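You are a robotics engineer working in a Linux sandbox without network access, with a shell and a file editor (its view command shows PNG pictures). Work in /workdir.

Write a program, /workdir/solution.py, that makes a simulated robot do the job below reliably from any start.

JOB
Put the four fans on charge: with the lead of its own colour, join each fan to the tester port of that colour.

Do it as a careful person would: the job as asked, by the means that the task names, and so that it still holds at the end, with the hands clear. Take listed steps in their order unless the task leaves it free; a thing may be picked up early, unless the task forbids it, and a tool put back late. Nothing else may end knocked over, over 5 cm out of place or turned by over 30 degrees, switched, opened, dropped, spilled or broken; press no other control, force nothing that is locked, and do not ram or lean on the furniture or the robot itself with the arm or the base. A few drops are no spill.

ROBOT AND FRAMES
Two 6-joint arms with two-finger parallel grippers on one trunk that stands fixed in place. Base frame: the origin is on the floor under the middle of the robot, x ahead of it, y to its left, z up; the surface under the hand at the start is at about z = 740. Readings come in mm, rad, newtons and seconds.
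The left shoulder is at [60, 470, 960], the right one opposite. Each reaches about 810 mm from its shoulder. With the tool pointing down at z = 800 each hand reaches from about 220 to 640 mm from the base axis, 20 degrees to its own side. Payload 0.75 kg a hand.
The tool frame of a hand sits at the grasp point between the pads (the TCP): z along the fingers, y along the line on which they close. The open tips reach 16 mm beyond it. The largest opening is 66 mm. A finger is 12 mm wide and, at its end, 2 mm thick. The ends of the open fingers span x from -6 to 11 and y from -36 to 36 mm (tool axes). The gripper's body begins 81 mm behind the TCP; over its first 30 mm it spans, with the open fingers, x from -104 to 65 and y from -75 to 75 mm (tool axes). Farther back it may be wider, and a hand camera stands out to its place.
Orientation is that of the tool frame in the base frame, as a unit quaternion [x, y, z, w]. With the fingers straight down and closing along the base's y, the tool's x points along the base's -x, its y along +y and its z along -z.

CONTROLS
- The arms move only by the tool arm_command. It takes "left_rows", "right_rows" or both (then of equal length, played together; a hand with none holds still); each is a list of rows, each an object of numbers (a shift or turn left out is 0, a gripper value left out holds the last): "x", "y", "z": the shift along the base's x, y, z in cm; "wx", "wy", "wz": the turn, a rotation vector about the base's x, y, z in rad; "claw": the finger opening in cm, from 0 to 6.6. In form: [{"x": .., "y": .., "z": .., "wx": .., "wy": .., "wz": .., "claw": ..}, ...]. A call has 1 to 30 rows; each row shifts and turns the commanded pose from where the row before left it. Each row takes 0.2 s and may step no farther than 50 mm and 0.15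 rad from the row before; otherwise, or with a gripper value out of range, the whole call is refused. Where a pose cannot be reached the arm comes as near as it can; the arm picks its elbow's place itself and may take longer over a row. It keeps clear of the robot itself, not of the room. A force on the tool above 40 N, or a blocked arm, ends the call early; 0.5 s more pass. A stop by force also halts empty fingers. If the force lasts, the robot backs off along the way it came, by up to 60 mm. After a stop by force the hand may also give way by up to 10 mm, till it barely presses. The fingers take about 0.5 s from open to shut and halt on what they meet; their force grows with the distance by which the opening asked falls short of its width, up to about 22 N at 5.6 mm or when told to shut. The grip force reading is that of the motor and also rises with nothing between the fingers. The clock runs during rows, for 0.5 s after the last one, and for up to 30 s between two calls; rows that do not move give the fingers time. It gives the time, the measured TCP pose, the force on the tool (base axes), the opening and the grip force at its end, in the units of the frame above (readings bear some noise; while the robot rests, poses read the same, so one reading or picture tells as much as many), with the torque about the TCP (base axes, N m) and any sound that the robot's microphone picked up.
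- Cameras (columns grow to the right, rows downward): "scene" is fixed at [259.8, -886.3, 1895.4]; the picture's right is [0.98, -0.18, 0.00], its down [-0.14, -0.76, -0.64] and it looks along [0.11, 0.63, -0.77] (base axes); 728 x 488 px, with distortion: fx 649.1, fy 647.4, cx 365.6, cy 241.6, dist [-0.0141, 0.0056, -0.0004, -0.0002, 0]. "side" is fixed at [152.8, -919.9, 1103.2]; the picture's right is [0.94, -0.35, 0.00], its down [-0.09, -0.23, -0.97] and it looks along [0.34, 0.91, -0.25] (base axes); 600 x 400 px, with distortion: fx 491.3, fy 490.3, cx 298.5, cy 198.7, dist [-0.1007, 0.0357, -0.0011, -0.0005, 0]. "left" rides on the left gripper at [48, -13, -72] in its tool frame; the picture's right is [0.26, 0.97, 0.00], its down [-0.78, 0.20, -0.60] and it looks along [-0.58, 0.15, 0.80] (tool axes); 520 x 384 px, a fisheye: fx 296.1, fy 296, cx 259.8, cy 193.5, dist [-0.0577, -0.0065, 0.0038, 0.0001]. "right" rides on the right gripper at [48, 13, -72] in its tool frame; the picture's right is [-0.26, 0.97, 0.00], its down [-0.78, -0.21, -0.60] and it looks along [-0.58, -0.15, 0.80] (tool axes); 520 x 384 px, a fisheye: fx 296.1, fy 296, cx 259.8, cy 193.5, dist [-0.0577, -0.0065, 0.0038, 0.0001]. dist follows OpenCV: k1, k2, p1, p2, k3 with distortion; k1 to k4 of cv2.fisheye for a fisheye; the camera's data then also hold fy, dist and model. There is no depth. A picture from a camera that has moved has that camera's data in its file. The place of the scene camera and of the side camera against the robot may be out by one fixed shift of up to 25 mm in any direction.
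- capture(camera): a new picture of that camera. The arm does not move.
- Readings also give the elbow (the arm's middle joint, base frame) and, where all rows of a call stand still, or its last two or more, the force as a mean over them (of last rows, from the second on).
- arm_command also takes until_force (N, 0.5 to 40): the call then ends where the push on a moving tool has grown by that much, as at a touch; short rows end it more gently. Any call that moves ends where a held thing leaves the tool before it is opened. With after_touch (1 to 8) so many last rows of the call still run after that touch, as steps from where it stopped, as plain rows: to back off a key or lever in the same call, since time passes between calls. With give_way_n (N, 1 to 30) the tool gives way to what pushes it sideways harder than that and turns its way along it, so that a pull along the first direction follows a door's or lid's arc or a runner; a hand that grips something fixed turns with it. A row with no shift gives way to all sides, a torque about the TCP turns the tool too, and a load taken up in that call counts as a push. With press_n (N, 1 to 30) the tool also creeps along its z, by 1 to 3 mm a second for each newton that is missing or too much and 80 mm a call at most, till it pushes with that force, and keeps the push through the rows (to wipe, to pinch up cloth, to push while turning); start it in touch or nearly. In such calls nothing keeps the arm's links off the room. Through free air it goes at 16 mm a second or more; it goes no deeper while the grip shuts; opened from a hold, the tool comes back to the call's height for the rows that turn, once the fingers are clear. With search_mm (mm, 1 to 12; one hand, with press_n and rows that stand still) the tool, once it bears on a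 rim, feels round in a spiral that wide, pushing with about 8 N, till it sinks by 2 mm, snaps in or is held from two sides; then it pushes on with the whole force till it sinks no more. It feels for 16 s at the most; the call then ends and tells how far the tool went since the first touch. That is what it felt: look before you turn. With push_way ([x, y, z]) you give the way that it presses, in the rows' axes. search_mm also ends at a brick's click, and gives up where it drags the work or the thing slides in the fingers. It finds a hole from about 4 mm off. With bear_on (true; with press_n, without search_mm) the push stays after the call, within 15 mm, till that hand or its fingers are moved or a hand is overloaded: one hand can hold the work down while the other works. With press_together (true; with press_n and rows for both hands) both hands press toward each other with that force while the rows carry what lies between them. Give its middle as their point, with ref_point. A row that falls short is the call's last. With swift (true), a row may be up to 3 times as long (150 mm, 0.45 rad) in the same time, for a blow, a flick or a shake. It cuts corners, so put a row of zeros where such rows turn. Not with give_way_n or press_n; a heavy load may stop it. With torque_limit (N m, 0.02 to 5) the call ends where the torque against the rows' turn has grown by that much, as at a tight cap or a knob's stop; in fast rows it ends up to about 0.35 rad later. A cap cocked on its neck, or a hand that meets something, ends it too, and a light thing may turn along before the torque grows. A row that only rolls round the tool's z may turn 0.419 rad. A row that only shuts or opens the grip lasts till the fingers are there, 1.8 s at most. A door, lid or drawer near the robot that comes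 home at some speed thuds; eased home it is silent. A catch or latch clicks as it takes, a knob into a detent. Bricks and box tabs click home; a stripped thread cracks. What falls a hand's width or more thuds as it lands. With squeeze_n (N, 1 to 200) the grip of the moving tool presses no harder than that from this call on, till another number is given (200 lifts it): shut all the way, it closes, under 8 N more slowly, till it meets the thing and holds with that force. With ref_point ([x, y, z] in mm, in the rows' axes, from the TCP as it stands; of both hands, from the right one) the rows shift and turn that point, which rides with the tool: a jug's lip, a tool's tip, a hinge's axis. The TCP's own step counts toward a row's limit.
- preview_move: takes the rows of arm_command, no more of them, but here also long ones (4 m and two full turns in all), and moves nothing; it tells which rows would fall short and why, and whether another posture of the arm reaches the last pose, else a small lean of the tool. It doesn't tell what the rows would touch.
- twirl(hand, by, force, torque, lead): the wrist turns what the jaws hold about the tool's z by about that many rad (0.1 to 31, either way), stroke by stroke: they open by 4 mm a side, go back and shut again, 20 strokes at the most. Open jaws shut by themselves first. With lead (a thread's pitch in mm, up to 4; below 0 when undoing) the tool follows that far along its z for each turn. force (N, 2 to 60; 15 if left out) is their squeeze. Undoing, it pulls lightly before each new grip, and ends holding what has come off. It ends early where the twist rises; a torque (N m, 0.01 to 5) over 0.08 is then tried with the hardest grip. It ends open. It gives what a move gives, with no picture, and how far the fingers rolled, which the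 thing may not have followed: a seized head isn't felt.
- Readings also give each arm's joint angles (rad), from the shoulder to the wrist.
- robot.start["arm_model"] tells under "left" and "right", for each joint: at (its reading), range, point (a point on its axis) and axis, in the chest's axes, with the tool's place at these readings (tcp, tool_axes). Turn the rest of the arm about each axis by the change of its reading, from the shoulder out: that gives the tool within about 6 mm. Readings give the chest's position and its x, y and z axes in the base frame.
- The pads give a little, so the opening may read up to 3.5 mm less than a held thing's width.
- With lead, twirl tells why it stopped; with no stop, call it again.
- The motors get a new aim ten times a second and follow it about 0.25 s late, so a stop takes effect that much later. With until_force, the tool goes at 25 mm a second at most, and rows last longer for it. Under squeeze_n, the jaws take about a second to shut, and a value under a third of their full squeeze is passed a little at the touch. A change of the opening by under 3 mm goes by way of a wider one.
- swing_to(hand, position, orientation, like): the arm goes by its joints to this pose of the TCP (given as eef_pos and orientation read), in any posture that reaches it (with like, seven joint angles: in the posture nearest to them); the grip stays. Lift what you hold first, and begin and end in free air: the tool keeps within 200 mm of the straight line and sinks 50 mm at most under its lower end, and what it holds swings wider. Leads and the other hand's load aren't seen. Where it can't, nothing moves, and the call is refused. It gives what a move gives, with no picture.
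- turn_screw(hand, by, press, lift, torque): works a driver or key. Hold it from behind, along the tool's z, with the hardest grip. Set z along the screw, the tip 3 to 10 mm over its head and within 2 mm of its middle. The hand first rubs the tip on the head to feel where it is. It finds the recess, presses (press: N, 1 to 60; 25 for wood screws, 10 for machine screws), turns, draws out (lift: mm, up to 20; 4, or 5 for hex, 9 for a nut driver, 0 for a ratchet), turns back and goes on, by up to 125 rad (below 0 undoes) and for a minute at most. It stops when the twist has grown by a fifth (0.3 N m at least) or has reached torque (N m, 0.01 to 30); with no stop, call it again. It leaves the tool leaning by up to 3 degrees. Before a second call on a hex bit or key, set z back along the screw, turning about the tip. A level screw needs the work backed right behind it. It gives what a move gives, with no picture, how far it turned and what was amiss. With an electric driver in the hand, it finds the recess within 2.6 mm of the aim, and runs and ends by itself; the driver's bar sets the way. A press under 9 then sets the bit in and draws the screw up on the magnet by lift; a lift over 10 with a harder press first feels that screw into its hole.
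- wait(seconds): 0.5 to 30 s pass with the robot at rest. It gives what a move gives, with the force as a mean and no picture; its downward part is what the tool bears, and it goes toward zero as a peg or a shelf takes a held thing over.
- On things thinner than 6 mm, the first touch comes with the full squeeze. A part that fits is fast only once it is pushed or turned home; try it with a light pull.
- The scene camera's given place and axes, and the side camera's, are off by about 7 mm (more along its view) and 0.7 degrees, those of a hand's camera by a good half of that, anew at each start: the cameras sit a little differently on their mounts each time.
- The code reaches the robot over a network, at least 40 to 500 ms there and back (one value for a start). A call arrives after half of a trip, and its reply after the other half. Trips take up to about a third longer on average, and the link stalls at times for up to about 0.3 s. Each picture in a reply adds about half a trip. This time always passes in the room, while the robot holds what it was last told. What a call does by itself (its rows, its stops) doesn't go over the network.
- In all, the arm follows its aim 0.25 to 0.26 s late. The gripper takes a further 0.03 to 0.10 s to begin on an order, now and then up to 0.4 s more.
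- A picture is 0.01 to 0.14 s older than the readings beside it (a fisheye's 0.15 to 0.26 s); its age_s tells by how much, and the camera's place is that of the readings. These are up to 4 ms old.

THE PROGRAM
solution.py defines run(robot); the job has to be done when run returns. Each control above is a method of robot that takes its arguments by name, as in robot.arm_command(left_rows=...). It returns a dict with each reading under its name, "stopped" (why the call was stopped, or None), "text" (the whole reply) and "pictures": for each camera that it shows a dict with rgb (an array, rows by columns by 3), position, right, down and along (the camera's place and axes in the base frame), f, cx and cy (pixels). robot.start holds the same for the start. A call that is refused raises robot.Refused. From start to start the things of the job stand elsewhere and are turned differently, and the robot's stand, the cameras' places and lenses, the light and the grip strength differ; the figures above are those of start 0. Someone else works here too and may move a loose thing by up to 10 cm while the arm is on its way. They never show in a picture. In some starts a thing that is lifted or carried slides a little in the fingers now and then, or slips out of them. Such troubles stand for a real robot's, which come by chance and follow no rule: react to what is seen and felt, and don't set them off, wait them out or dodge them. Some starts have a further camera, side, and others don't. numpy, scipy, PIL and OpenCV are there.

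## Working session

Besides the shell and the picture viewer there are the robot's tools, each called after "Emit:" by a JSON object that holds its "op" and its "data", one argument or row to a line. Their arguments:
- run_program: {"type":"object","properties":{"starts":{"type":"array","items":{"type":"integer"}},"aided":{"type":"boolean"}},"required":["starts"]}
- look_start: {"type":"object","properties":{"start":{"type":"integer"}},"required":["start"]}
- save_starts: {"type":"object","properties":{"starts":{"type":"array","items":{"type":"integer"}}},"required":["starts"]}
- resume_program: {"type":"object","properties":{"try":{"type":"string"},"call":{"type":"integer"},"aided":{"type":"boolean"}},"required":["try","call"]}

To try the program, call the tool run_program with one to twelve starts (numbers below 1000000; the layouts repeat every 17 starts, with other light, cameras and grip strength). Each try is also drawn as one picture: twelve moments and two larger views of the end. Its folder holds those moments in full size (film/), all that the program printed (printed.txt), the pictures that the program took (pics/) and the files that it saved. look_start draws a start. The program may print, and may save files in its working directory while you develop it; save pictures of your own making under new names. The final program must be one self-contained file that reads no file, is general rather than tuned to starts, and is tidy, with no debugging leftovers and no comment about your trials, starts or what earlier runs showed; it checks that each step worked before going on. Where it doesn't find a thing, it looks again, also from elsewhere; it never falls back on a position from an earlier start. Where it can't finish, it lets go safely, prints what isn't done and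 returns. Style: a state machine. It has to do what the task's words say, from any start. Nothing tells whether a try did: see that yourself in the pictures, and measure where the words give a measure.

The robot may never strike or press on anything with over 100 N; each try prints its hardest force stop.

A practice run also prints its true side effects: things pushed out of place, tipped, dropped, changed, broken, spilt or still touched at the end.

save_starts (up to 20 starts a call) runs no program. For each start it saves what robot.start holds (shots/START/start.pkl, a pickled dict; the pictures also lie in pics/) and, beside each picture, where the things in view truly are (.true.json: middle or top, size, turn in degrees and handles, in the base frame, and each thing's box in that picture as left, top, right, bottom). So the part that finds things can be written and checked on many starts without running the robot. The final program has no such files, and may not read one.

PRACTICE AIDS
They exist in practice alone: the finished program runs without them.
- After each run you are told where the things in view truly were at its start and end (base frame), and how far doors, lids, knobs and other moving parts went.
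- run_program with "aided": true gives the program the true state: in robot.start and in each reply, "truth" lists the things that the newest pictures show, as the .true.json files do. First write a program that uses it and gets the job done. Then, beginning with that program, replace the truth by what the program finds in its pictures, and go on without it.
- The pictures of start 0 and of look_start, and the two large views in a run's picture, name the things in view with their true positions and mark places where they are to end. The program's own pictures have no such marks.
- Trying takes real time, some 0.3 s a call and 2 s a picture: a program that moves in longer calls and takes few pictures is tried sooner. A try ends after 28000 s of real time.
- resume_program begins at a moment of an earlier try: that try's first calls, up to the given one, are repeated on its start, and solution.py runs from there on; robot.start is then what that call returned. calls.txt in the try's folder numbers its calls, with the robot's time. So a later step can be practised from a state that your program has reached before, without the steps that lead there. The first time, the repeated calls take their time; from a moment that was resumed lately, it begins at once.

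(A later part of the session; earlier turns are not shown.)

```bash
cd /workdir && cat src/e_plan.py src/g_skills.py
```

```text
# ---------------------------------------------------------------- planning

LEAN = np.radians(32)  # So far the hand has to lean to clear the fans' heads when it plugs in.
GRIP_BEHIND = 2.0      # The fingertips take a plug so far behind its middle that they stay off the socket.
FOREARM_RADIUS = 36.0
ARCH_HALF = 235.0      # A lead that is plugged in at both ends arches over the table within so far of the middle.

Grip = namedtuple("Grip", "arm pose opening cost")


def hover_over(pose):
    return shifted(pose, 30 * Z - 8 * pose[:3, 2])


def drawn_back(pose):
    return shifted(pose, -32 * pose[:3, 2])


def under_arches(places):
    return (np.abs(places[..., 1]) < ARCH_HALF) & (places[..., 0] < TESTER_DEPTH)


def before_ports(place):
    return abs(place[1]) < PORT_YS[0] + 55 and -130 < place[0] < 0


def cheapest(grips):
    return min(filter(None, grips), key=lambda grip: grip.cost, default=None)


class Room:
    """What an arm has to keep clear of, and ways round it."""

    def __init__(self, stand_edge):
        self.stand_edge = stand_edge
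        self.seated = {}

    def distance(self, points):
        x, y, z = points.T
        gaps = [distance_to_bench(points), outside(x - self.stand_edge, z - STAND_TOP + TABLE_Z)]
        for plug in self.seated.values():
            px, py, pz = plug.pose[:3, 3]
            gaps.append(outside(beyond(x - px, (-40, 14)), np.abs(y - py) - 8, np.abs(z - pz) - 5))
        return np.min(gaps, 0)

    def clearance(self, arm, angles, opening):
        """The gap between the room and the hand, the forearm and what is held. The fingers may touch the table."""
        pose = arm.calibration.true_pose(angles)
        body = carry(pose, HAND_BODY)
        elbow, wrist = carry(arm.calibration.bench, arm.chain.forward(angles)[1][[2, 4]])
        points = [finger_points(opening)] + (plug_solids(arm.held) + [nose_of(arm.held)] if arm.held else [])
        return min(self.distance(np.vstack([body, carry(pose, np.vstack(points))])).min(), body[:, 2].min(),
                   self.distance(np.linspace(elbow, wrist, 15)).min() - FOREARM_RADIUS)

    def room_at(self, arm, pose, opening):
        angles = arm.posture_for(pose)
        return -np.inf if angles is None else self.clearance(arm, angles, opening)

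    def anchor_of(self, plug):
        """The other end of a plug's lead, if that is plugged in."""
        return self.seated.get((plug.colour, OTHER_END[plug.kind]))

    def slack(self, plug, places):
        """How much cable would be left over with a plug at these places."""
        anchor = self.anchor_of(plug)
        if anchor is None:
            return np.full(np.shape(places)[:-1], LEAD_LENGTH)
        return LEAD_LENGTH - 70 - np.linalg.norm(places - carry(anchor.pose, -45 * X), axis=-1)

    def leg_cost(self, arm, ends, opening, height, least):
        """The length of a move by the joints, with more for going low or close by things; infinite if blocked."""
        first, last = (arm.calibration.true_pose(angles) for angles in ends)
        length = np.linalg.norm(step_to(last, first) * (1, 1, 1, 90, 90, 90)) + 30 * abs(ends[1][3] - ends[0][3])
        count = int(length / 18) + 1
        cost = 30.0
        for angles in np.linspace(*ends, 2 * count + 1)[1::2]:
            gap = self.clearance(arm, angles, opening)
            tip = carry(arm.calibration.true_pose(angles), TIP)
            if gap < least or tip[2] < min(25, carry(first, TIP)[2] - 2):
                return np.inf
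            toll = 1 + max(0, 35 - gap) / 8 + 2 * (tip[2] < height - 20)
            if arm.held:
                slack, slack_now = self.slack(arm.held, np.array([tip, arm.tip]))
                if slack < min(0, slack_now - 12):
                    return np.inf
                trails_over_bench = distance_to_bench(tip[None] * (1, 1, 0) + 20 * Z)[0] < 25
                toll += 6 * trails_over_bench + max(0, 50 - slack) / 15
            cost += toll * length / count
        return cost

    def route(self, arm, goal, opening, height):
        """Sets of joint angles that take the arm to a pose with its fingertips at about this height, or None."""
        end = arm.posture_for(goal)
        if end is None:
            return None
        nodes = [arm.angles, end]
        for pose in (arm.pose, goal):
            tip = carry(pose, TIP)
            raised = shifted(pose, max(0, height - tip[2]) * Z)
            outward = np.sign(tip[1]) * Y
            stops = [raised, shifted(raised, 130 * outward), shifted(pose, 130 * outward + 30 * Z),
                     shifted(raised, -70 * X), shifted(pose, -70 * X), shifted(pose, -70 * pose[:3, 2]),
                     shifted(pose, (-80, 0, height) + 290 * outward - tip)]
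            stops += [hand_pose((x, 0, z) + 340 * outward, 0, 0.3) for x in (-70, 90) for z in (height, 280)]
            nodes += [angles for angles in map(arm.posture_for, stops) if angles is not None]
        gaps = [self.clearance(arm, angles, opening) for angles in nodes]
        least = min(12, gaps[0] - 2, gaps[1] - 2)
        nodes = [angles for angles, gap in zip(nodes, gaps) if gap >= least]
        poses = [arm.calibration.true_pose(angles) for angles in nodes]
        costs = np.array([[30 + np.linalg.norm(step_to(a, b) * (1, 1, 1, 90, 90, 90)) for a in poses] for b in poses])
        checked = set()
        while True:
            total, before = dijkstra(costs, indices=0, return_predecessors=True)
            if np.isinf(total[1]):
                return None
            order = [1]
            while order[0] != 0:
                order.insert(0, before[order[0]])
            legs = [leg for leg in zip(order, order[1:]) if leg not in checked]
            if not legs:
                return [nodes[i] for i in order[1:]]
            for a, b in legs:
                costs[a, b] = self.leg_cost(arm, (nodes[a], nodes[b]), opening, height, least)
                checked.add((a, b))

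    def viewpoint(self, arm, spot):
        """A pose from which the hand's camera has a clear view of a spot, as straight down as can be, or None."""
        x, y, _ = spot - arm.shoulder
        choices = product((0, 0.6, -0.6, 1.3, -1.3, 2.0, -2.0), (-0.3, 0.0, 0.3, -0.7), (250, 330, 180))
        for swing, lean, distance in sorted(choices, key=lambda c: abs(c[0]) + abs(c[1] + 0.3) + abs(c[2] - 250) / 150):
            pose = hand_pose((0, 0, 0), np.arctan2(y, x) + swing, lean)
            camera = pose @ arm.mount
            eye = spot - distance * unit(camera[:3, 2] - 0.15 * camera[:3, 1])
            pose = shifted(pose, eye - camera[:3, 3])
            if self.distance(np.linspace(spot, eye, 30)).min() > 0 and self.room_at(arm, pose, 66) > 25:
                return pose
        return None

    def check_grip(self, arm, pose, opening, cost):
        """A grip with the fingers at this pose, if the arm has room for it and for coming down to it."""
        postures = [arm.posture_for(pose), arm.posture_for(hover_over(pose))]
        if postures[0] is None or postures[1] is None or np.abs(postures[0] - postures[1]).max() > 1.0:
            return None
        gap = min(self.clearance(arm, angles, opening) for angles in postures)
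        reach = np.linalg.norm(pose[:3, 3] - arm.shoulder) + 0.3 * gap_between(pose, arm.pose)
        return Grip(arm, pose, opening, cost + max(0, 16 - gap) / 8 + reach / 1000) if gap > 4 else None

    def plugging_grip(self, arm, plug, roll):
        """A grip from behind with which the hand can plug in. The jaws straighten a plug that lies a little askew."""
        shape, pitch = PLUGS[plug.kind], tilt_of(plug)[0]
        place = plug.pose[:3, 3] * (1, 1, 0) + level_of(plug) * Z
        lying = resting(shape, place, yaw_of(plug.pose), pitch if pitch > 0.15 else 0, roll)
        tip, opening = (-GRIP_BEHIND, 0, -shape.height / 2), shape.width + 17 - 10 * abs(roll)
        return cheapest(self.check_grip(arm, lying @ hand_pose(tip, skew, LEAN + more), opening, 5 * abs(more) + 2 * abs(skew))
                        for skew, more in product((0, 0.15, -0.15, 0.3, -0.3), (0, 0.08)))

    def any_grip(self, arm, plug, opening):
        """The most upright grip across a plug that the arm has room for. Shut fingers go on top of the plug."""
        skews = (0, 0.25, -0.25) if opening else (0, 0.4, -0.4, 0.8, -0.8, 1.2, -1.2, 1.6)
        choices = product((0, np.pi), skews, (0.2, 0.55, -0.2, -0.5), (0, 0.2, -0.2) + (0.4, -0.4, 0.6, -0.6) * (not opening))
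        costs = {(flip, skew, lean, roll): 0.15 * flip + abs(skew) * (2 if opening else 0.2) + 0.5 * abs(lean - 0.3) + 3 * abs(roll)
                 for flip, skew, lean, roll in choices}
        floor = level_of(plug) + (0 if opening else 2 * depth_of(PLUGS[plug.kind], plug.pose[:3, :3]))
        best = None
        for flip, skew, lean, roll in sorted(costs, key=costs.get):
            cost = costs[flip, skew, lean, roll]
            if best and cost + 0.7 >= best.cost:
                break
            pose = hand_pose((0, 0, 0), yaw_of(plug.pose) + flip + skew, lean, roll)
            tips = carry(pose, box_corners((-1.25, TIP[0]), (-opening / 2, opening / 2), TIP[2:]))
            lowest = tips[np.argsort(tips[:, 2])[:2]].mean(0)
            middle = tips.mean(0) if opening else lowest
            pose = shifted(pose, np.r_[plug.pose[:2, 3] - middle[:2], floor - tips[:, 2].min()])
            best = cheapest([best, self.check_grip(arm, pose, opening, cost)])
        return best
# ---------------------------------------------------------------- getting about and taking bearings

PARK_HEIGHT, CRUISE_HEIGHT = 290.0, 170.0

# Fingertips, heading and lean of the left hand; the right hand's are mirrored.
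CALIBRATION_VIEWS = [((-110, 90, 110), 0.0, LEAN), ((-90, 200, 120), -0.44, 0.17), ((-100, 60, 150), 0.44, 0.35)]


class Surveyor:
    """Moves the arms about and finds out where the bench stands."""

    def __init__(self, robot):
        self.robot = robot
        self.arms = {side: Arm(robot, side) for side in ("left", "right")}
        self.bench_place, self.room = None, None
        self.port_colours, self.fan_colours = None, [None] * len(FAN_YS)

    def parking_pose(self, arm):
        return arm.calibration.bench @ hand_pose((300, arm.sign * 420, TABLE_Z + PARK_HEIGHT))

    def clear_start(self, arm):
        """Rise above the fans, wherever they stand, and go to the arm's own side."""
        raised = shifted(arm.pose, max(0, PARK_HEIGHT - arm.tip[2]) * Z)
        arm.move(raised, self.parking_pose(arm))

    def park(self, arm):
        goal = self.parking_pose(arm)
        return gap_between(arm.pose, goal) < 70 or any(self.go(arm, goal, CRUISE_HEIGHT, 66) for _ in range(3))

    def travel(self, arm, goal, height=CRUISE_HEIGHT, opening=None):
        """Go to a pose by a free way, with the other arm parked. Tells whether the arm got there."""
        parked = all(self.park(other) for other in self.arms.values() if other is not arm)
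        return parked and self.go(arm, goal, height, opening)

    def go(self, arm, goal, height, opening):
        arm.slop = np.eye(4)
        path = self.room.route(arm, goal, max(arm.opening, opening or 0), height)
        return path is not None and arm.follow(path, opening, stride=30 if arm.held else 40, rest=1)

    def calibrate(self, arm):
        """Find the camera on the hand and the bench in the camera, then refine both from further poses."""
        if not (any(self.measure_mount(arm) for _ in range(3)) and self.find_bench(arm)):
            return False
        for (x, y, z), yaw, lean in CALIBRATION_VIEWS:
            if self.travel(arm, hand_pose((x, arm.sign * y, z), arm.sign * yaw, lean), z):
                self.track(arm, arm.look(), (10, 6, 3, 2, 2))
        return True

    def measure_mount(self, arm):
        shots = []
        for opening in (30, 66):
            arm.grip(opening)
            shots.append((arm.capture(), arm.opening))
        mount = find_mount(shots, arm.read_mount)
        if mount is not None:
            arm.mount = mount
        return mount is not None

    def find_bench(self, arm):
        """Sweep the camera along the table until all the ports have shown, and take a first bearing."""
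        arm.calibration.reset(TABLE_Z * Z)
        arm.slop = np.eye(4)
        middle = 50 if self.bench_place is None else self.bench_place[1]
        places = {}
        for aside in (20, -70, 120, -160, 220, 20):
            arm.move(hand_pose((295, middle + arm.sign * aside, 160), 0, np.radians(34)), rest=1)
            view = arm.look()
            plates = find_plates(view)
            places.update({colour: view.on_plane(pixel, 2, PORT_Z) for colour, pixel in plates.items()})
            if len(places) == len(PORT_YS):
                self.port_colours = sorted(places, key=lambda colour: -places[colour][1])
                self.bench_place = np.mean(list(places.values()), 0) * (1, 1, 0) + TABLE_Z * Z
                self.room = Room(STAND_EDGE - self.bench_place[0])
            if self.port_colours and len(plates) >= 2 and self.take_bearing(arm, view, plates):
                return True
        return False

    def take_bearing(self, arm, view, plates):
        points = np.array([(0, PORT_YS[self.port_colours.index(colour)], PORT_Z) for colour in plates])
        pixels = np.array(list(plates.values()))
        calibration = arm.calibration
        calibration.reset(self.bench_place)
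        pose, jacobian = calibration.predict(arm.angles, view.read_tool, arm.mount)
        root = np.linalg.cholesky(jacobian @ calibration.covariance @ jacobian.T)
        result = least_squares(lambda u: np.r_[(view.project(points, nudged(pose, root @ u)) - pixels).ravel(), u],
                               np.zeros(6))
        view.pose = nudged(pose, root @ result.x)
        if result.cost < 40:
            self.read_fans(view)
            if self.track(arm, view, (12, 8, 4, 2, 2), root @ result.x):
                return True
        calibration.reset(TABLE_Z * Z)
        return False

    def read_fans(self, view):
        self.fan_colours = [colour or read_fan_colour(view, y) for colour, y in zip(self.fan_colours, FAN_YS)]

    def track(self, arm, view, reaches=(5, 3, 2, 2), start=None):
        """Find the camera's true pose from the edges of the bench, and learn from it."""
        calibration = arm.calibration
        pose, jacobian = calibration.predict(arm.angles, view.read_tool, arm.mount)
        covariance = jacobian @ calibration.covariance @ jacobian.T + calibration.SLOP
        edges = bench_edges(pose[:3, 3], self.port_colours, self.fan_colours)
        fit = fit_edges(self.past_plugs(arm, view), edges, lambda step: nudged(pose, step), covariance, reaches, start)
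        if fit.matched.sum() < max(30, 0.55 * fit.seen.sum()):
            return False
        calibration.update(jacobian, fit.information, fit.pull)
        view.pose = nudged(pose, fit.step)
        arm.slop = inverse(calibration.true_pose(arm.angles, view.read_tool)) @ view.pose @ inverse(arm.mount)
        self.read_fans(view)
        return True

    def past_plugs(self, arm, view):
        """The part of a picture that no plug in a socket or in the fingers hides."""
        plugs = list(self.room.seated.values())
        if arm.held:
            plugs.append(arm.held._replace(pose=view.pose @ inverse(arm.mount) @ arm.held.pose))
        return view.without(view.hull_mask([solid for plug in plugs for solid in plug_solids(plug, 25)], margin=3))

    def seat_of(self, colour, kind):
        """The pose of a plug in its socket."""
        ys, colours = (PORT_YS, self.port_colours) if kind == "wide" else (FAN_YS, self.fan_colours)
        return seated_pose(kind, ys[colours.index(colour)])

    def fan_shift(self, arm, view, colour):
        """How far a fan's socket is from its usual place: the fan stands loose in its holder."""
        edges = bench_edges(view.pose[:3, 3], self.port_colours, [c if c == colour else None for c in self.fan_colours])
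        edges.items = [item for item in edges.items if item[-1].split()[0] in ("handle", "socket", "head")]
        seat = self.seat_of(colour, "narrow")
        view = self.past_plugs(arm, view)
        fit = fit_edges(view, edges.done(), lambda step: seat @ inverse(nudged(seat, step)) @ view.pose,
                        spread(1.5, 1.5, 0.5, 0.02, 0.03, 0.03), (6, 4, 2, 2))
        mouth = PLUGS["narrow"].length / 2 * X
        return carry(nudged(seat, fit.step), mouth) - carry(seat, mouth)
```

```bash
cd /workdir && cat src/h_hands.py
```

```text
# ---------------------------------------------------------------- handling the plugs

SQUEEZE = 0.9  # By so much the opening reads less than the width of a held plug.
LOW_HEIGHT = 70.0
SOCKET_OPENING, LAYING_OPENING = 28.0, 36.0
TOPPLING_ROLL = 0.7
FLEXES = (1.4, -1.4, 1.4, -1.4, 1.2, -1.0, 0.7, -0.4, 0.0)
WRIST_ROLL = np.eye(6)[5]
CARRIER = hand_pose((0, 0, 0), 0, LEAN)
BY_ITS_SIDES, ACROSS_CORNERS, EDGEWISE = (0.0, 0.3), (0.25, 0.9), (0.7, np.pi / 2)


def hand_at(seat, kind):
    """The hand's pose with a plug that has this pose."""
    return seat @ shifted(CARRIER, (-GRIP_BEHIND, 0, -PLUGS[kind].height / 2))


def feel_of(opening, kind):
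    """The least and the most by which a plug is rolled in fingers that stop at this opening; None if it is no plug."""
    shape, width = PLUGS[kind], opening + SQUEEZE
    if not shape.height - 2 < width < np.hypot(shape.width, shape.height) + 0.1:
        return None
    if abs(width - shape.width) < 1.2:
        return BY_ITS_SIDES
    return ACROSS_CORNERS if width > shape.width else EDGEWISE


class Worker(Surveyor):
    """The things that a hand can do with a plug. Each tells whether it worked."""

    map = None

    def look(self, arm):
        view = arm.look()
        self.map.note(self.past_plugs(arm, view))
        return view

    def look_at(self, spot):
        for arm in sorted(self.arms.values(), key=lambda arm: np.linalg.norm(arm.shoulder - spot)):
            pose = self.room.viewpoint(arm, spot)
            if pose is not None and self.travel(arm, pose, opening=66):
                self.look(arm)
                return

    def search(self, wanted, looks):
        """Look at the likeliest places until these plugs have all shown."""
        self.map.unseen = self.map.open.copy()
        spot = min((arm.tip for arm in self.arms.values()), key=lambda tip: tip[2])
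        for _ in range(looks):
            spot = self.map.likeliest([key for key in wanted if not self.map.find(*key)], spot)
            if spot is None:
                break
            self.look_at(spot)

    def arms_for(self, colour, kind):
        """The arms that reach this plug's socket."""
        pose = hand_at(self.seat_of(colour, kind), kind)
        return [arm for arm in self.arms.values() if all(arm.posture_for(shifted(pose, x * X)) is not None for x in (-75, 6))]

    def plugging_grip(self, plug, roll=0.0):
        return cheapest(self.room.plugging_grip(arm, plug, roll) for arm in self.arms_for(*plug[:2]))

    def look_closely(self, grip, plug):
        """Hover over a plug with shut fingers and look at it, with open ones if they hide it. Gives it as it shows."""
        self.map.forget(lambda other: gap_between(other.pose, plug.pose) < 9)
        view = self.look(grip.arm)
        seen = self.sighting(*plug[:2])
        if not (seen and seen.distance < CLOSE_UP and seen.score > 0.6) and grip.arm.grip(50):
            view = self.look(grip.arm)
            seen = self.sighting(*plug[:2])
            grip.arm.grip(0)
        return seen or (plug if shows_plug(view, plug) else None)

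    def sighting(self, colour, kind):
        plug = self.map.find(colour, kind)
        return plug and plug._replace(kind=kind)

    def any_grip(self, plug, opening):
        return cheapest(self.room.any_grip(arm, plug, opening) for arm in self.arms.values()
                        if np.linalg.norm(plug.pose[:3, 3] - arm.shoulder) < 800)

    def straddle(self, grip, plug):
        """Bring the fingers down on both sides of a plug. Gives the plug as it then shows, or None.

        They open only just above it, so that no lead that arches over it gets between them.
        """
        arm, shape = grip.arm, PLUGS[plug.kind]
        hold, spare = inverse(footprint(plug.pose)) @ grip.pose, (grip.opening - shape.width) / 2
        for _ in range(3):
            goal = footprint(plug.pose) @ hold
            upward = unit(Z - goal[2, 1] * goal[:3, 1])
            above = shifted(goal, (2 * depth_of(shape, plug.pose[:3, :3]) + 6) * upward)
            if not (arm.move(above, stride=12) and arm.grip(grip.opening) and arm.settle(goal, 1.5)):
                return None
            view = arm.look().past_other_leads(plug.colour)
            seen = fit_plug(view, plug, spread(3, 3, 0.5, 0.03, 0.05, 0.1), (14, 8, 4), view.lead_mask(plug.colour))
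            if seen.score < 0.4:
                return plug
            plug = seen
            along, aside, up = carry(inverse(footprint(plug.pose)), arm.tip) - carry(hold, TIP)
            if -5 < along < 3.5 and abs(aside) < spare - 1.5 and up < 3.5 + spare * abs(goal[2, 1]):
                return plug
            arm.move(shifted(arm.pose, 20 * upward), touching=True)
        return None

    def pinch(self, arm, plug):
        """Shut the fingers on the plug between them. Gives what they feel."""
        shut = any(arm.grip(0, rest=3) for _ in range(2))
        arm.relax()
        return feel_of(arm.opening, plug.kind) if shut else None

    def lift(self, arm, plug):
        """Take up the plug that the fingers have pinched. The jaws have centred it and turned it square to them."""
        shape = PLUGS[plug.kind]
        across = arm.pose[:3, 1] * np.sign(arm.pose[:3, 1] @ footprint(plug.pose)[:3, 1])
        ahead = turn(yaw_of(plug.pose) * Z) @ turn(max(0, tilt_of(plug)[0]) * Y) @ X
        normal = unit(np.cross(ahead, across))
        place = plug.pose[:3, 3] - arm.tip
        place += (shape.height / 2 + 0.2 - place @ normal) * normal - (place @ across) * across
        pose = frame(np.array([np.cross(across, normal), across, normal]).T, arm.tip + place)
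        arm.held = plug._replace(pose=inverse(arm.pose) @ pose)
        self.map.forget(lambda other: gap_between(other.pose, plug.pose) < 9)
        arm.move(hover_over(arm.pose), stride=15)

    def still_holds(self, arm):
        """Whether the fingers have anything between them. If not, the plug is to be sought below them."""
        if arm.held and arm.opening < 2:
            self.map.hints[arm.held[:2]] = arm.tip
            self.let_go(arm, 30)
        return arm.held is not None

    def let_go(self, arm, opening, way_off=hover_over):
        """Open the fingers and draw them off. The lead's other end may have been dragged along meanwhile."""
        if arm.held:
            colour, arm.held = arm.held.colour, None
            self.map.forget(lambda plug: plug.colour == colour)
        arm.relax()
        arm.grip(opening)
        arm.move(way_off(arm.pose), stride=15)

    def holds_by_sides(self, arm):
        return feel_of(arm.opening, arm.held.kind) == BY_ITS_SIDES

    def holds_well(self, arm, view):
        """Whether this picture shows the plug sitting in the fingers so that it can be plugged in."""
        plug = fit_held_plug(view, arm.held, arm.mount)
        if plug.score > 0.45:
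            arm.held = plug
        ahead, _, height, _, pitch, _ = step_to(CARRIER @ arm.held.pose, np.eye(4))
        return self.holds_by_sides(arm) and -4.3 < ahead < 11 and -1 < height < 11 and -0.22 < pitch < 0.33

    def plugging_pose(self, arm, place):
        """The tool pose with the held plug's nose at a place, and as straight as the room under the heads allows."""
        askew = step_to(CARRIER @ arm.held.pose, np.eye(4))[3:]
        rotation = turn(-np.clip(askew, (-0.04, -0.06, -0.05), (0.04, 0.2, 0.05))) @ CARRIER[:3, :3]
        return frame(rotation, place - rotation @ nose_of(arm.held))

    def mouth_of(self, plug):
        return carry(self.seat_of(*plug[:2]), PLUGS[plug.kind].length / 2 * X)

    def waiting_pose(self, arm):
        return self.plugging_pose(arm, self.mouth_of(arm.held) - 62 * X)

    def bring_to_socket(self, arm):
        """A wide plug goes low, so that the other end stays on the table, unless leads arch over the way."""
        arches = any(kind == "narrow" for _, kind in [arm.held[:2], *self.room.seated])
        return self.travel(arm, self.waiting_pose(arm), CRUISE_HEIGHT if arches else LOW_HEIGHT)

    def back_off(self, arm):
        arm.relax()
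        arm.move(shifted(arm.pose, -20 * X), stride=5, touching=True)
        arm.move(self.waiting_pose(arm), stride=15, rest=1)

    def line_up(self, arm, offset):
        """Come up to the socket and measure where it is. Gives the place that the nose has to enter, or None."""
        mouth = self.mouth_of(arm.held) + offset
        if not (arm.run_up(self.plugging_pose(arm, mouth - 22 * X), -30 * X) and arm.creep(nose_of(arm.held), mouth - 12 * X)):
            return None
        view = arm.look()
        if not (self.track(arm, view) and self.holds_well(arm, view)):
            return None
        return mouth + self.fan_shift(arm, view, arm.held.colour) if arm.held.kind == "narrow" else mouth

    def push_home(self, arm, mouth):
        """Creep into the socket and push ever harder till the plug snaps in; give up where it bears on the rim."""
        nose, idle_force = nose_of(arm.held), arm.force[0]
        arm.heard.discard("snap")
        if not all(arm.creep(nose, mouth + depth * X) for depth in (-6, -1.5, 3)):
            return False
        for _ in range(10):
            entered = carry(arm.pose, nose)[0] - mouth[0] > 2.8
            too_hard = idle_force - arm.force[0] > (26 if entered else 12)
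            if "snap" in arm.heard or too_hard or not arm.push(nose, X, 3 * X):
                break
        return "snap" in arm.heard

    def leave_in_socket(self, arm):
        plug = Plug(*arm.held[:2], self.seat_of(*arm.held[:2]))
        self.let_go(arm, SOCKET_OPENING, drawn_back)
        arm.move(shifted(arm.pose, (-30, 0, 25)))
        self.room.seated[plug[:2]] = plug

    def take_from_socket(self, arm, plug):
        """Pull a plug straight out of its socket."""
        pose = hand_at(plug.pose, plug.kind)
        if not (self.travel(arm, drawn_back(pose), opening=0) and arm.grip(SOCKET_OPENING) and self.track(arm, arm.look())):
            return False
        if not (arm.run_up(pose, -20 * pose[:3, 2]) and self.pinch(arm, plug) == BY_ITS_SIDES):
            self.let_go(arm, SOCKET_OPENING, drawn_back)
            return False
        del self.room.seated[plug[:2]]
        arm.held = plug._replace(pose=inverse(pose) @ plug.pose)
        arm.move(shifted(arm.pose, -50 * X), stride=5, touching=True)
        arm.heard.clear()
        return self.still_holds(arm)

    def draw_out(self, arm):
        """Take the held plug far out to the side and then high up, which draws the other end into the open."""
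        side = np.sign(arm.tip[1])
        for place in ((110, side * 540, 70), (-30, side * 540, 430)):
            goals = [shifted(arm.pose, place - arm.tip), hand_pose(place, 0, LEAN), hand_pose(place)]
            goal = next((goal for goal in goals if arm.posture_for(goal) is not None), None)
            if goal is None or not self.travel(arm, goal, place[2]):
                return False
        return True

    def laying_places(self, plug):
        """Places and their costs. Good ones are new, free, close by, within the cable's reach and handy for both arms."""
        cells, free = self.map.cells[::5, ::5].reshape(-1, 3) * (1, 1, 0), self.map.free_radius(plug)[::5, ::5].ravel()
        away = np.linalg.norm(cells - plug.pose[:3, 3], axis=1)
        costs = np.abs(away - 70) / 150 + np.maximum(0, 50 - free) / 12
        costs += np.maximum(0, 15 - self.room.slack(plug, cells)) + np.maximum(0, cells[:, 0] - 40) / 120
        if plug.kind == "narrow":
            costs += 3 * under_arches(cells * (1, 0.9, 1))
        good = (free > 20) & (away > 35) & (np.abs(cells[:, 1]) < 480) & (costs < 12)
        return cells[good], costs[good]

    def laying_choices(self, plug):
        """Level poses on the table for a plug, and their costs, the best first. It should head away from its cable."""
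        source = carry(footprint((self.room.anchor_of(plug) or plug).pose), -130 * X)
        choices = []
        for (cell, cost), yaw in product(zip(*self.laying_places(plug)), np.arange(16) * np.pi / 8):
            away = np.arctan2(cell[1] - source[1], cell[0] - source[0])
            cost += 0.35 * abs(wrap(yaw - yaw_of(plug.pose))) + 0.7 * abs(wrap(yaw - away))
            choices.append((frame(turn(yaw * Z), cell), cost))
        return sorted(choices, key=lambda choice: choice[1])

    def handy_place(self, arm, plug):
        """The hand's pose for laying the held plug where a good plugging grip can be had."""
        hand = shifted(inverse(arm.held.pose), PLUGS[plug.kind].height / 2 * Z)
        hand = shifted(hand, max(0, -carry(hand, finger_points(arm.opening))[:, 2].min()) * Z)
        inserters, opening = self.arms_for(*plug[:2]), PLUGS[plug.kind].width + 17
        pickups = [hand_pose(ahead * X, skew, LEAN) for ahead, skew in ((0, 0), (15, 0.3), (15, -0.3))]
        for place, _ in self.laying_choices(plug):
            if (any(all(self.room.room_at(other, place @ pickup, opening) > 14 for pickup in pickups) for other in inserters)
                    and self.room.check_grip(arm, place @ hand, LAYING_OPENING, 0) and self.glide_to(arm, place @ hand)):
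                return place @ hand
        return None

    def free_part(self, arm, way):
        """The poses of a way up to the first that the arm has no room for or cannot go on to."""
        free, before = [], None
        for pose in way:
            angles = arm.posture_for(pose)
            if (angles is None or self.room.clearance(arm, angles, arm.opening) < 8
                    or free and np.abs(angles - before).max() > 0.7):
                break
            free, before = free + [pose], angles
        return free

    def glide_to(self, arm, pose):
        """A way down that draws the held plug forward, so that its cable comes to lie flat; None if blocked."""
        back = 45 * Z - 70 * heading(yaw_of(pose @ arm.held.pose))
        way = [shifted(pose, share * back + 12 * Z) for share in (1, 0.5, 0)]
        return way if len(self.free_part(arm, way)) == len(way) else None

    def wringing_way(self, arm, plug):
        """Poses that roll the held plug from its edge toward its face, as far as can be, over a place to lay it."""
        rolls = np.arange(TOPPLING_ROLL, (feel_of(arm.opening, plug.kind) or EDGEWISE)[1], 0.2)
        ways = [[frame(turn(sign * roll * X), (115 * roll - 55) * Z) @ inverse(arm.held.pose) for roll in rolls]
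                for sign in (1, -1)]
        best, least = [], np.inf
        for (place, cost), way in product(self.laying_choices(plug)[:1200], ways):
            if cost >= least:
                break
            way = self.free_part(arm, [place @ pose for pose in way])
            cost += way and 2 * max(0, np.abs(arm.angles_for(way[0]) - arm.angles).max() - 1.5) or 0
            while way and cost + 1.5 * (len(rolls) - len(way)) < least:
                if self.can_flex(arm, way[-1]):
                    best, least = way, cost + 1.5 * (len(rolls) - len(way))
                way = way[:-1]
        return best

    def can_flex(self, arm, pose):
        """Whether the hand has room at a pose to swing far to and fro about its own axis."""
        swings = [arm.angles_for(pose) + swing * WRIST_ROLL for swing in np.linspace(-1.4, 1.4, 7)]
        return (arm.chain.allows(swings[1]) and arm.chain.allows(swings[-2])
                and not under_arches(pose[:3, 3] - 150 * pose[:3, 2])
                and all(self.room.clearance(arm, angles, arm.opening) > 8 for angles in swings))

    def wring(self, arm, plug):
        """Undo the twist that keeps a plug on edge, and let it go: a cable that is flexed keeps the roll it is held at."""
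        way = self.wringing_way(arm, plug)
        if not (way and self.travel(arm, way[0], LOW_HEIGHT) and arm.move(*way, stride=20)):
            return False
        angles = arm.angles_for(way[-1])
        swings = [np.clip(angles + swing * WRIST_ROLL, *arm.chain.limits.T) for swing in FLEXES]
        if not (arm.follow(swings) and arm.move(*way[::-1], stride=20) and self.still_holds(arm)):
            return False
        arm.settle(way[0], 12)
        self.map.hints[plug[:2]] = arm.tip
        self.let_go(arm, LAYING_OPENING, drawn_back)
        return True

    def lay_down(self, arm, pose):
        way = self.glide_to(arm, pose) or [hover_over(pose), shifted(pose, 12 * Z)]
        if not (self.travel(arm, way[0], LOW_HEIGHT) and arm.move(*way[1:], stride=15) and self.still_holds(arm)):
            return False
        arm.settle(pose, -1)
        self.map.hints[arm.held[:2]] = arm.tip
        self.let_go(arm, LAYING_OPENING)
        return True

    def drag(self, grip, plug):
        """Press on a plug with shut fingers and slide it to where it has more room."""
        arm, place = grip.arm, plug.pose[:3, 3]
        others = [other.pose[:3, 3] for other in self.map.neighbours(plug)]

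        def worth(shift):
            way = place + np.linspace(0.3, 1, 4)[:, None] * shift
            room = min(self.room.room_at(arm, shifted(grip.pose, share * shift), 0) for share in (0.35, 0.7, 1))
            if room < 4 or self.room.distance(way + 3 * Z).min() < 6 or self.room.slack(plug, way[-1]) < -30:
                return -np.inf
            apart = np.min([np.full(4, 45.0)] + [np.linalg.norm(way - other, axis=1) for other in others], 0)
            return min(room, 50) + min(self.room.distance(way[-1:])[0], 70) + apart.mean() + apart.min()

        shift = max((length * heading(yaw) for length in (90, 50) for yaw in np.arange(12) * np.pi / 6), key=worth)
        if np.isinf(worth(shift)):
            return False
        pressed = shifted(grip.pose, -np.clip(2 + 6 * arm.give(), 4, 9) * Z)
        done = (arm.move(shifted(grip.pose, 8 * Z), stride=14) and arm.move(pressed, stride=6, touching=True)
                and arm.move(shifted(pressed, shift), stride=12, touching=True))
        self.map.forget(lambda other: other.colour == plug.colour)
        self.map.hints[plug[:2]] = arm.tip
        arm.move(hover_over(arm.pose), stride=15, touching=True)
        return done

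    def empty_sockets(self):
        """The plugs that should be in their sockets and that the pictures show to be gone."""
        verdicts = {key: [] for key in self.room.seated}
        for side, aside in product((1, -1), (110, 55, 170)):
            keys = [key for key, plug in self.room.seated.items() if side * plug.pose[1, 3] > 0 and not any(verdicts[key])]
            pose = hand_pose((-70, side * aside, 200), 0, 0.1)
            for arm in sorted(self.arms.values(), key=lambda arm: np.linalg.norm(arm.shoulder - pose[:3, 3])):
                if keys and self.travel(arm, pose, 200, opening=66):
                    view = arm.look()
                    self.track(arm, view)
                    for key in keys:
                        verdicts[key].append(shows_plug(view, self.room.seated[key]))
                    break
        return [key for key, shown in verdicts.items() if False in shown and True not in shown]
```

```bash
cd /workdir && cat src/i_job.py
```

```text
# ---------------------------------------------------------------- the state machine

MOST_SETBACKS = 12
SETBACKS_TO_RESTART, MOST_RESTARTS = 8, 2
NOSE_OFFSETS = [(0, 0, 0), (0, 0, 0), (0, 0, 1.3), (0, 0, -1.3)]
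HAND_ROLLS = (0.0, 0.3, -0.3, 0.5, -0.5, 0.7, -0.7)


def likeliest_roll(plug, feels):
    """The roll of the hand that is likeliest to take a plug by its sides, given what earlier rolls felt; or None."""
    rolls = np.radians(np.arange(-88, 90, 4))

    def apart(roll):
        return np.abs(wrap(2 * (rolls - roll))) / 2

    belief = 0.03 + np.exp(-0.5 * (apart(tilt_of(plug)[1]) / 0.15) ** 2) + 0.5 * np.exp(-0.5 * (rolls / 0.1) ** 2)
    for roll, (least, most) in feels:
        belief *= (least <= apart(roll)) & (apart(roll) <= most)
    chances = {roll: belief @ (apart(roll) < BY_ITS_SIDES[1]) for roll in HAND_ROLLS}
    best = max(chances, key=chances.get)
    return best if chances[best] > 0.1 * belief.sum() and len(feels) < 3 else None


class Job(Worker):
    """Each state is a method that does one step, checks it and gives the next state."""

    def __init__(self, robot):
        super().__init__(robot)
        self.order = [(colour, kind) for kind in PLUGS for colour in HUES]
        self.setbacks, self.misses, self.restarts = Counter(), Counter(), Counter()
        self.feels = defaultdict(list)
        self.key = self.plug = self.grip = self.purpose = self.roll = None
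        self.inspected = False

    def setback(self, weight, state=None):
        """Count a setback against the plug in hand, and go on with a state or choose afresh."""
        self.setbacks[self.key] += weight
        return state or self.choose

    def start_afresh(self, key):
        """A plug has been moved, so the grips that failed on it may be tried again."""
        self.misses[key], self.feels[key] = 0, []

    def prepare(self):
        for arm in self.arms.values():
            self.clear_start(arm)
        for arm in self.arms.values():
            if not any(self.calibrate(arm) for _ in range(2)):
                print("The %s hand's camera did not find the tester." % arm.side)
                return self.finish
            self.park(arm)
        if set(self.fan_colours) != set(HUES):
            print("The colours of the fans did not show.")
            return self.finish
        return self.survey

    def survey(self):
        """Find the leads. The wide plugs go first, inner leads before outer; then the narrow ones, topmost first."""
        self.map = TableMap(self.room)
        self.search(self.order, 12)
        ys = {plug.colour: plug.pose[1, 3] for plug in self.map.plugs}
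        colours = sorted(HUES, key=lambda colour: (ys.get(colour, 0) < 0, abs(ys.get(colour, np.inf))))
        self.order = [(colour, "wide") for colour in colours] + [(colour, "narrow") for colour in colours[::-1]]
        return self.choose

    def plugs_left(self):
        return [key for key in self.order if key not in self.room.seated and self.setbacks[key] < MOST_SETBACKS]

    def lying_in_front(self):
        """The narrow plugs that lie where leads will arch over them."""
        plugs = filter(None, (self.sighting(*key) for key in self.plugs_left() if key[1] == "narrow"))
        return [plug[:2] for plug in plugs if under_arches(plug.pose[:3, 3])]

    def choose(self):
        left = self.plugs_left()
        if any("pop" in arm.heard for arm in self.arms.values()) or not (left or self.inspected):
            return self.inspect
        if not left:
            return self.finish
        self.inspected = False
        if (self.key in left and self.setbacks[self.key] >= SETBACKS_TO_RESTART and self.restarts[self.key] < MOST_RESTARTS
                and (self.key[0], OTHER_END[self.key[1]]) in self.room.seated):
            return self.restart
        if all(kind == "narrow" for _, kind in left):
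            self.search(left, 5)
        in_front = self.lying_in_front()
        self.key = min(left, key=lambda key: (key[1] == "narrow", self.setbacks[key] >= SETBACKS_TO_RESTART, key not in in_front))
        return self.find

    def find(self):
        """Look for the plug, and for the other end of its lead, by which it can be drawn out if it is hidden."""
        colour, kind = self.key
        ends = [(colour, end) for end in (kind, OTHER_END[kind]) if (colour, end) not in self.room.seated]
        self.search(ends[:1], 14)
        self.search(ends[1:], 3)
        self.plug = next(filter(None, (self.sighting(*end) for end in ends)), None)
        return self.approach if self.plug else self.setback(3)

    def plan(self):
        """Choose a purpose and a grip: plug it in, else lay it elsewhere, else drag it into the open."""
        plug, key = self.plug, self.plug[:2]
        opening = PLUGS[plug.kind].width + 12 + 6 * abs(tilt_of(plug)[1])
        if self.misses[key] < 2 and not self.map.hems_in(plug, opening):
            in_front = self.lying_in_front()
            must_wait = key != self.key or key in in_front and len(in_front) > 1 and self.setbacks[key] < 2
            self.roll = likeliest_roll(plug, self.feels[key])
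            self.purpose, self.grip = self.deliver, None
            if not must_wait and self.roll is not None:
                self.grip = self.plugging_grip(plug, self.roll)
            if not self.grip or self.map.hems_in(plug, self.grip.opening):
                self.purpose, self.grip = self.relocate, self.any_grip(plug, opening)
            if self.grip:
                return
        self.purpose, self.grip = self.free, self.any_grip(plug, 0)

    def approach(self):
        """Hover over the plug, look at it closely and plan anew. Someone may have moved it meanwhile."""
        expected = self.plug
        if self.setbacks[self.key] >= MOST_SETBACKS:
            return self.choose
        self.plan()
        hover = self.grip
        if hover is None:
            self.misses[expected[:2]] = 0
            self.plug = self.sighting(expected.colour, OTHER_END[expected.kind])
            if self.plug and expected[:2] == self.key:
                return self.approach
            self.map.forget(lambda plug: plug.colour == expected.colour)
            return self.setback(4)
        if not self.travel(hover.arm, hover_over(hover.pose), opening=0):
            return self.setback(1)
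        self.plug = self.look_closely(hover, expected)
        if not self.plug:
            return self.setback(0.5)
        self.plan()
        if not (self.grip and self.grip.arm is hover.arm and gap_between(self.grip.pose, hover.pose) < 25):
            self.misses[expected[:2]] += 0.4
            return self.setback(0.5, self.approach)
        swing = np.linalg.norm(step_to(self.grip.pose, hover.pose)[3:])
        if swing > 0.3 and not self.travel(hover.arm, hover_over(self.grip.pose), 0):
            return self.setback(1)
        return self.free if self.purpose == self.free else self.pick

    def free(self):
        self.start_afresh(self.plug[:2])
        return self.setback(0.5 if self.drag(self.grip, self.plug) else 2)

    def pick(self):
        """Take the plug. To be plugged in, it has to be held by its sides; if it is not, another roll is tried."""
        arm, key = self.grip.arm, self.plug[:2]
        plug = self.straddle(self.grip, self.plug)
        feel = plug and self.pinch(arm, plug)
        if not feel:
            self.let_go(arm, self.grip.opening)
            self.map.forget(lambda other: other.colour == self.plug.colour)
            self.misses[key] += 1
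            return self.setback(1)
        self.plug = plug
        if self.purpose == self.deliver and feel != BY_ITS_SIDES:
            self.let_go(arm, self.grip.opening)
            self.feels[key].append((self.roll, feel))
            return self.setback(0.2, self.approach)
        self.start_afresh(key)
        self.lift(arm, plug)
        if self.still_holds(arm) and not (self.room.anchor_of(plug) or self.lies_open(plug.colour, OTHER_END[plug.kind])):
            self.draw_out(arm)
        return self.purpose if self.still_holds(arm) else self.setback(0.5)

    def lies_open(self, colour, kind):
        """Whether a plug can be taken where it lies, also when the ports are filled."""
        plug = self.sighting(colour, kind)
        return plug and not before_ports(plug.pose[:3, 3]) and (self.plugging_grip(plug) or self.any_grip(plug, 26))

    def relocate(self):
        """Lay the plug flat where it can be taken afresh, or else where it was."""
        arm = self.grip.arm
        if self.still_holds(arm) and not self.holds_by_sides(arm):
            self.wring(arm, self.plug)
        for pose in (self.handy_place(arm, self.plug), self.grip.pose, self.grip.pose) if self.still_holds(arm) else ():
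            if pose is not None and self.still_holds(arm):
                self.lay_down(arm, pose)
        if self.still_holds(arm):
            self.let_go(arm, LAYING_OPENING)
        return self.setback(0.5)

    def deliver(self):
        arm = self.grip.arm
        arrived = self.bring_to_socket(arm)
        if not self.still_holds(arm):
            return self.setback(0.5)
        return self.insert if arrived else self.setback(1, self.relocate)

    def insert(self):
        arm = self.grip.arm
        for offset in NOSE_OFFSETS:
            view = arm.look()
            self.track(arm, view)
            if not self.holds_well(arm, view):
                break
            mouth = self.line_up(arm, offset)
            if mouth is not None and self.push_home(arm, mouth):
                self.leave_in_socket(arm)
                return self.choose
            if self.still_holds(arm):
                self.back_off(arm)
            if not self.still_holds(arm):
                return self.setback(0.5)
        return self.setback(1, self.relocate)

    def restart(self):
        """A plug that cannot be had is drawn into the open by the other end of its lead, which then goes back in."""
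        self.restarts[self.key] += 1
        plug = self.room.seated[self.key[0], OTHER_END[self.key[1]]]
        arm = min(self.arms_for(*plug[:2]), key=lambda arm: np.linalg.norm(arm.shoulder - plug.pose[:3, 3]))
        if not self.take_from_socket(arm, plug):
            return self.choose
        self.start_afresh(self.key)
        self.setbacks[self.key] = 0
        self.key = plug[:2]
        self.plug = plug._replace(pose=shifted(footprint(plug.pose), (-80, arm.sign * 200, 0)))
        self.grip = Grip(arm, hand_at(shifted(self.plug.pose, 5 * Z), plug.kind), LAYING_OPENING, 0)
        self.draw_out(arm)
        return self.deliver if self.still_holds(arm) else self.setback(0.5)

    def inspect(self):
        """See that each plug is still in its socket. One that has come out is left to do again."""
        for arm in self.arms.values():
            arm.heard.clear()
        for key in self.empty_sockets():
            self.map.hints[key] = self.room.seated.pop(key).pose[:3, 3] * (0, 1, 0) - 50 * X
            self.setbacks[key] += 1
        self.inspected = True
        return self.choose

    def finish(self):
        for arm in self.arms.values():
            if self.room:
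                self.park(arm)
        for colour, kind in self.order:
            if not self.room or (colour, kind) not in self.room.seated:
                print("Not done: the %s plug of the %s lead is not in its socket." % (kind, colour))
        return None


def run(robot):
    state = Job(robot).prepare
    while state:
        state = state()
```

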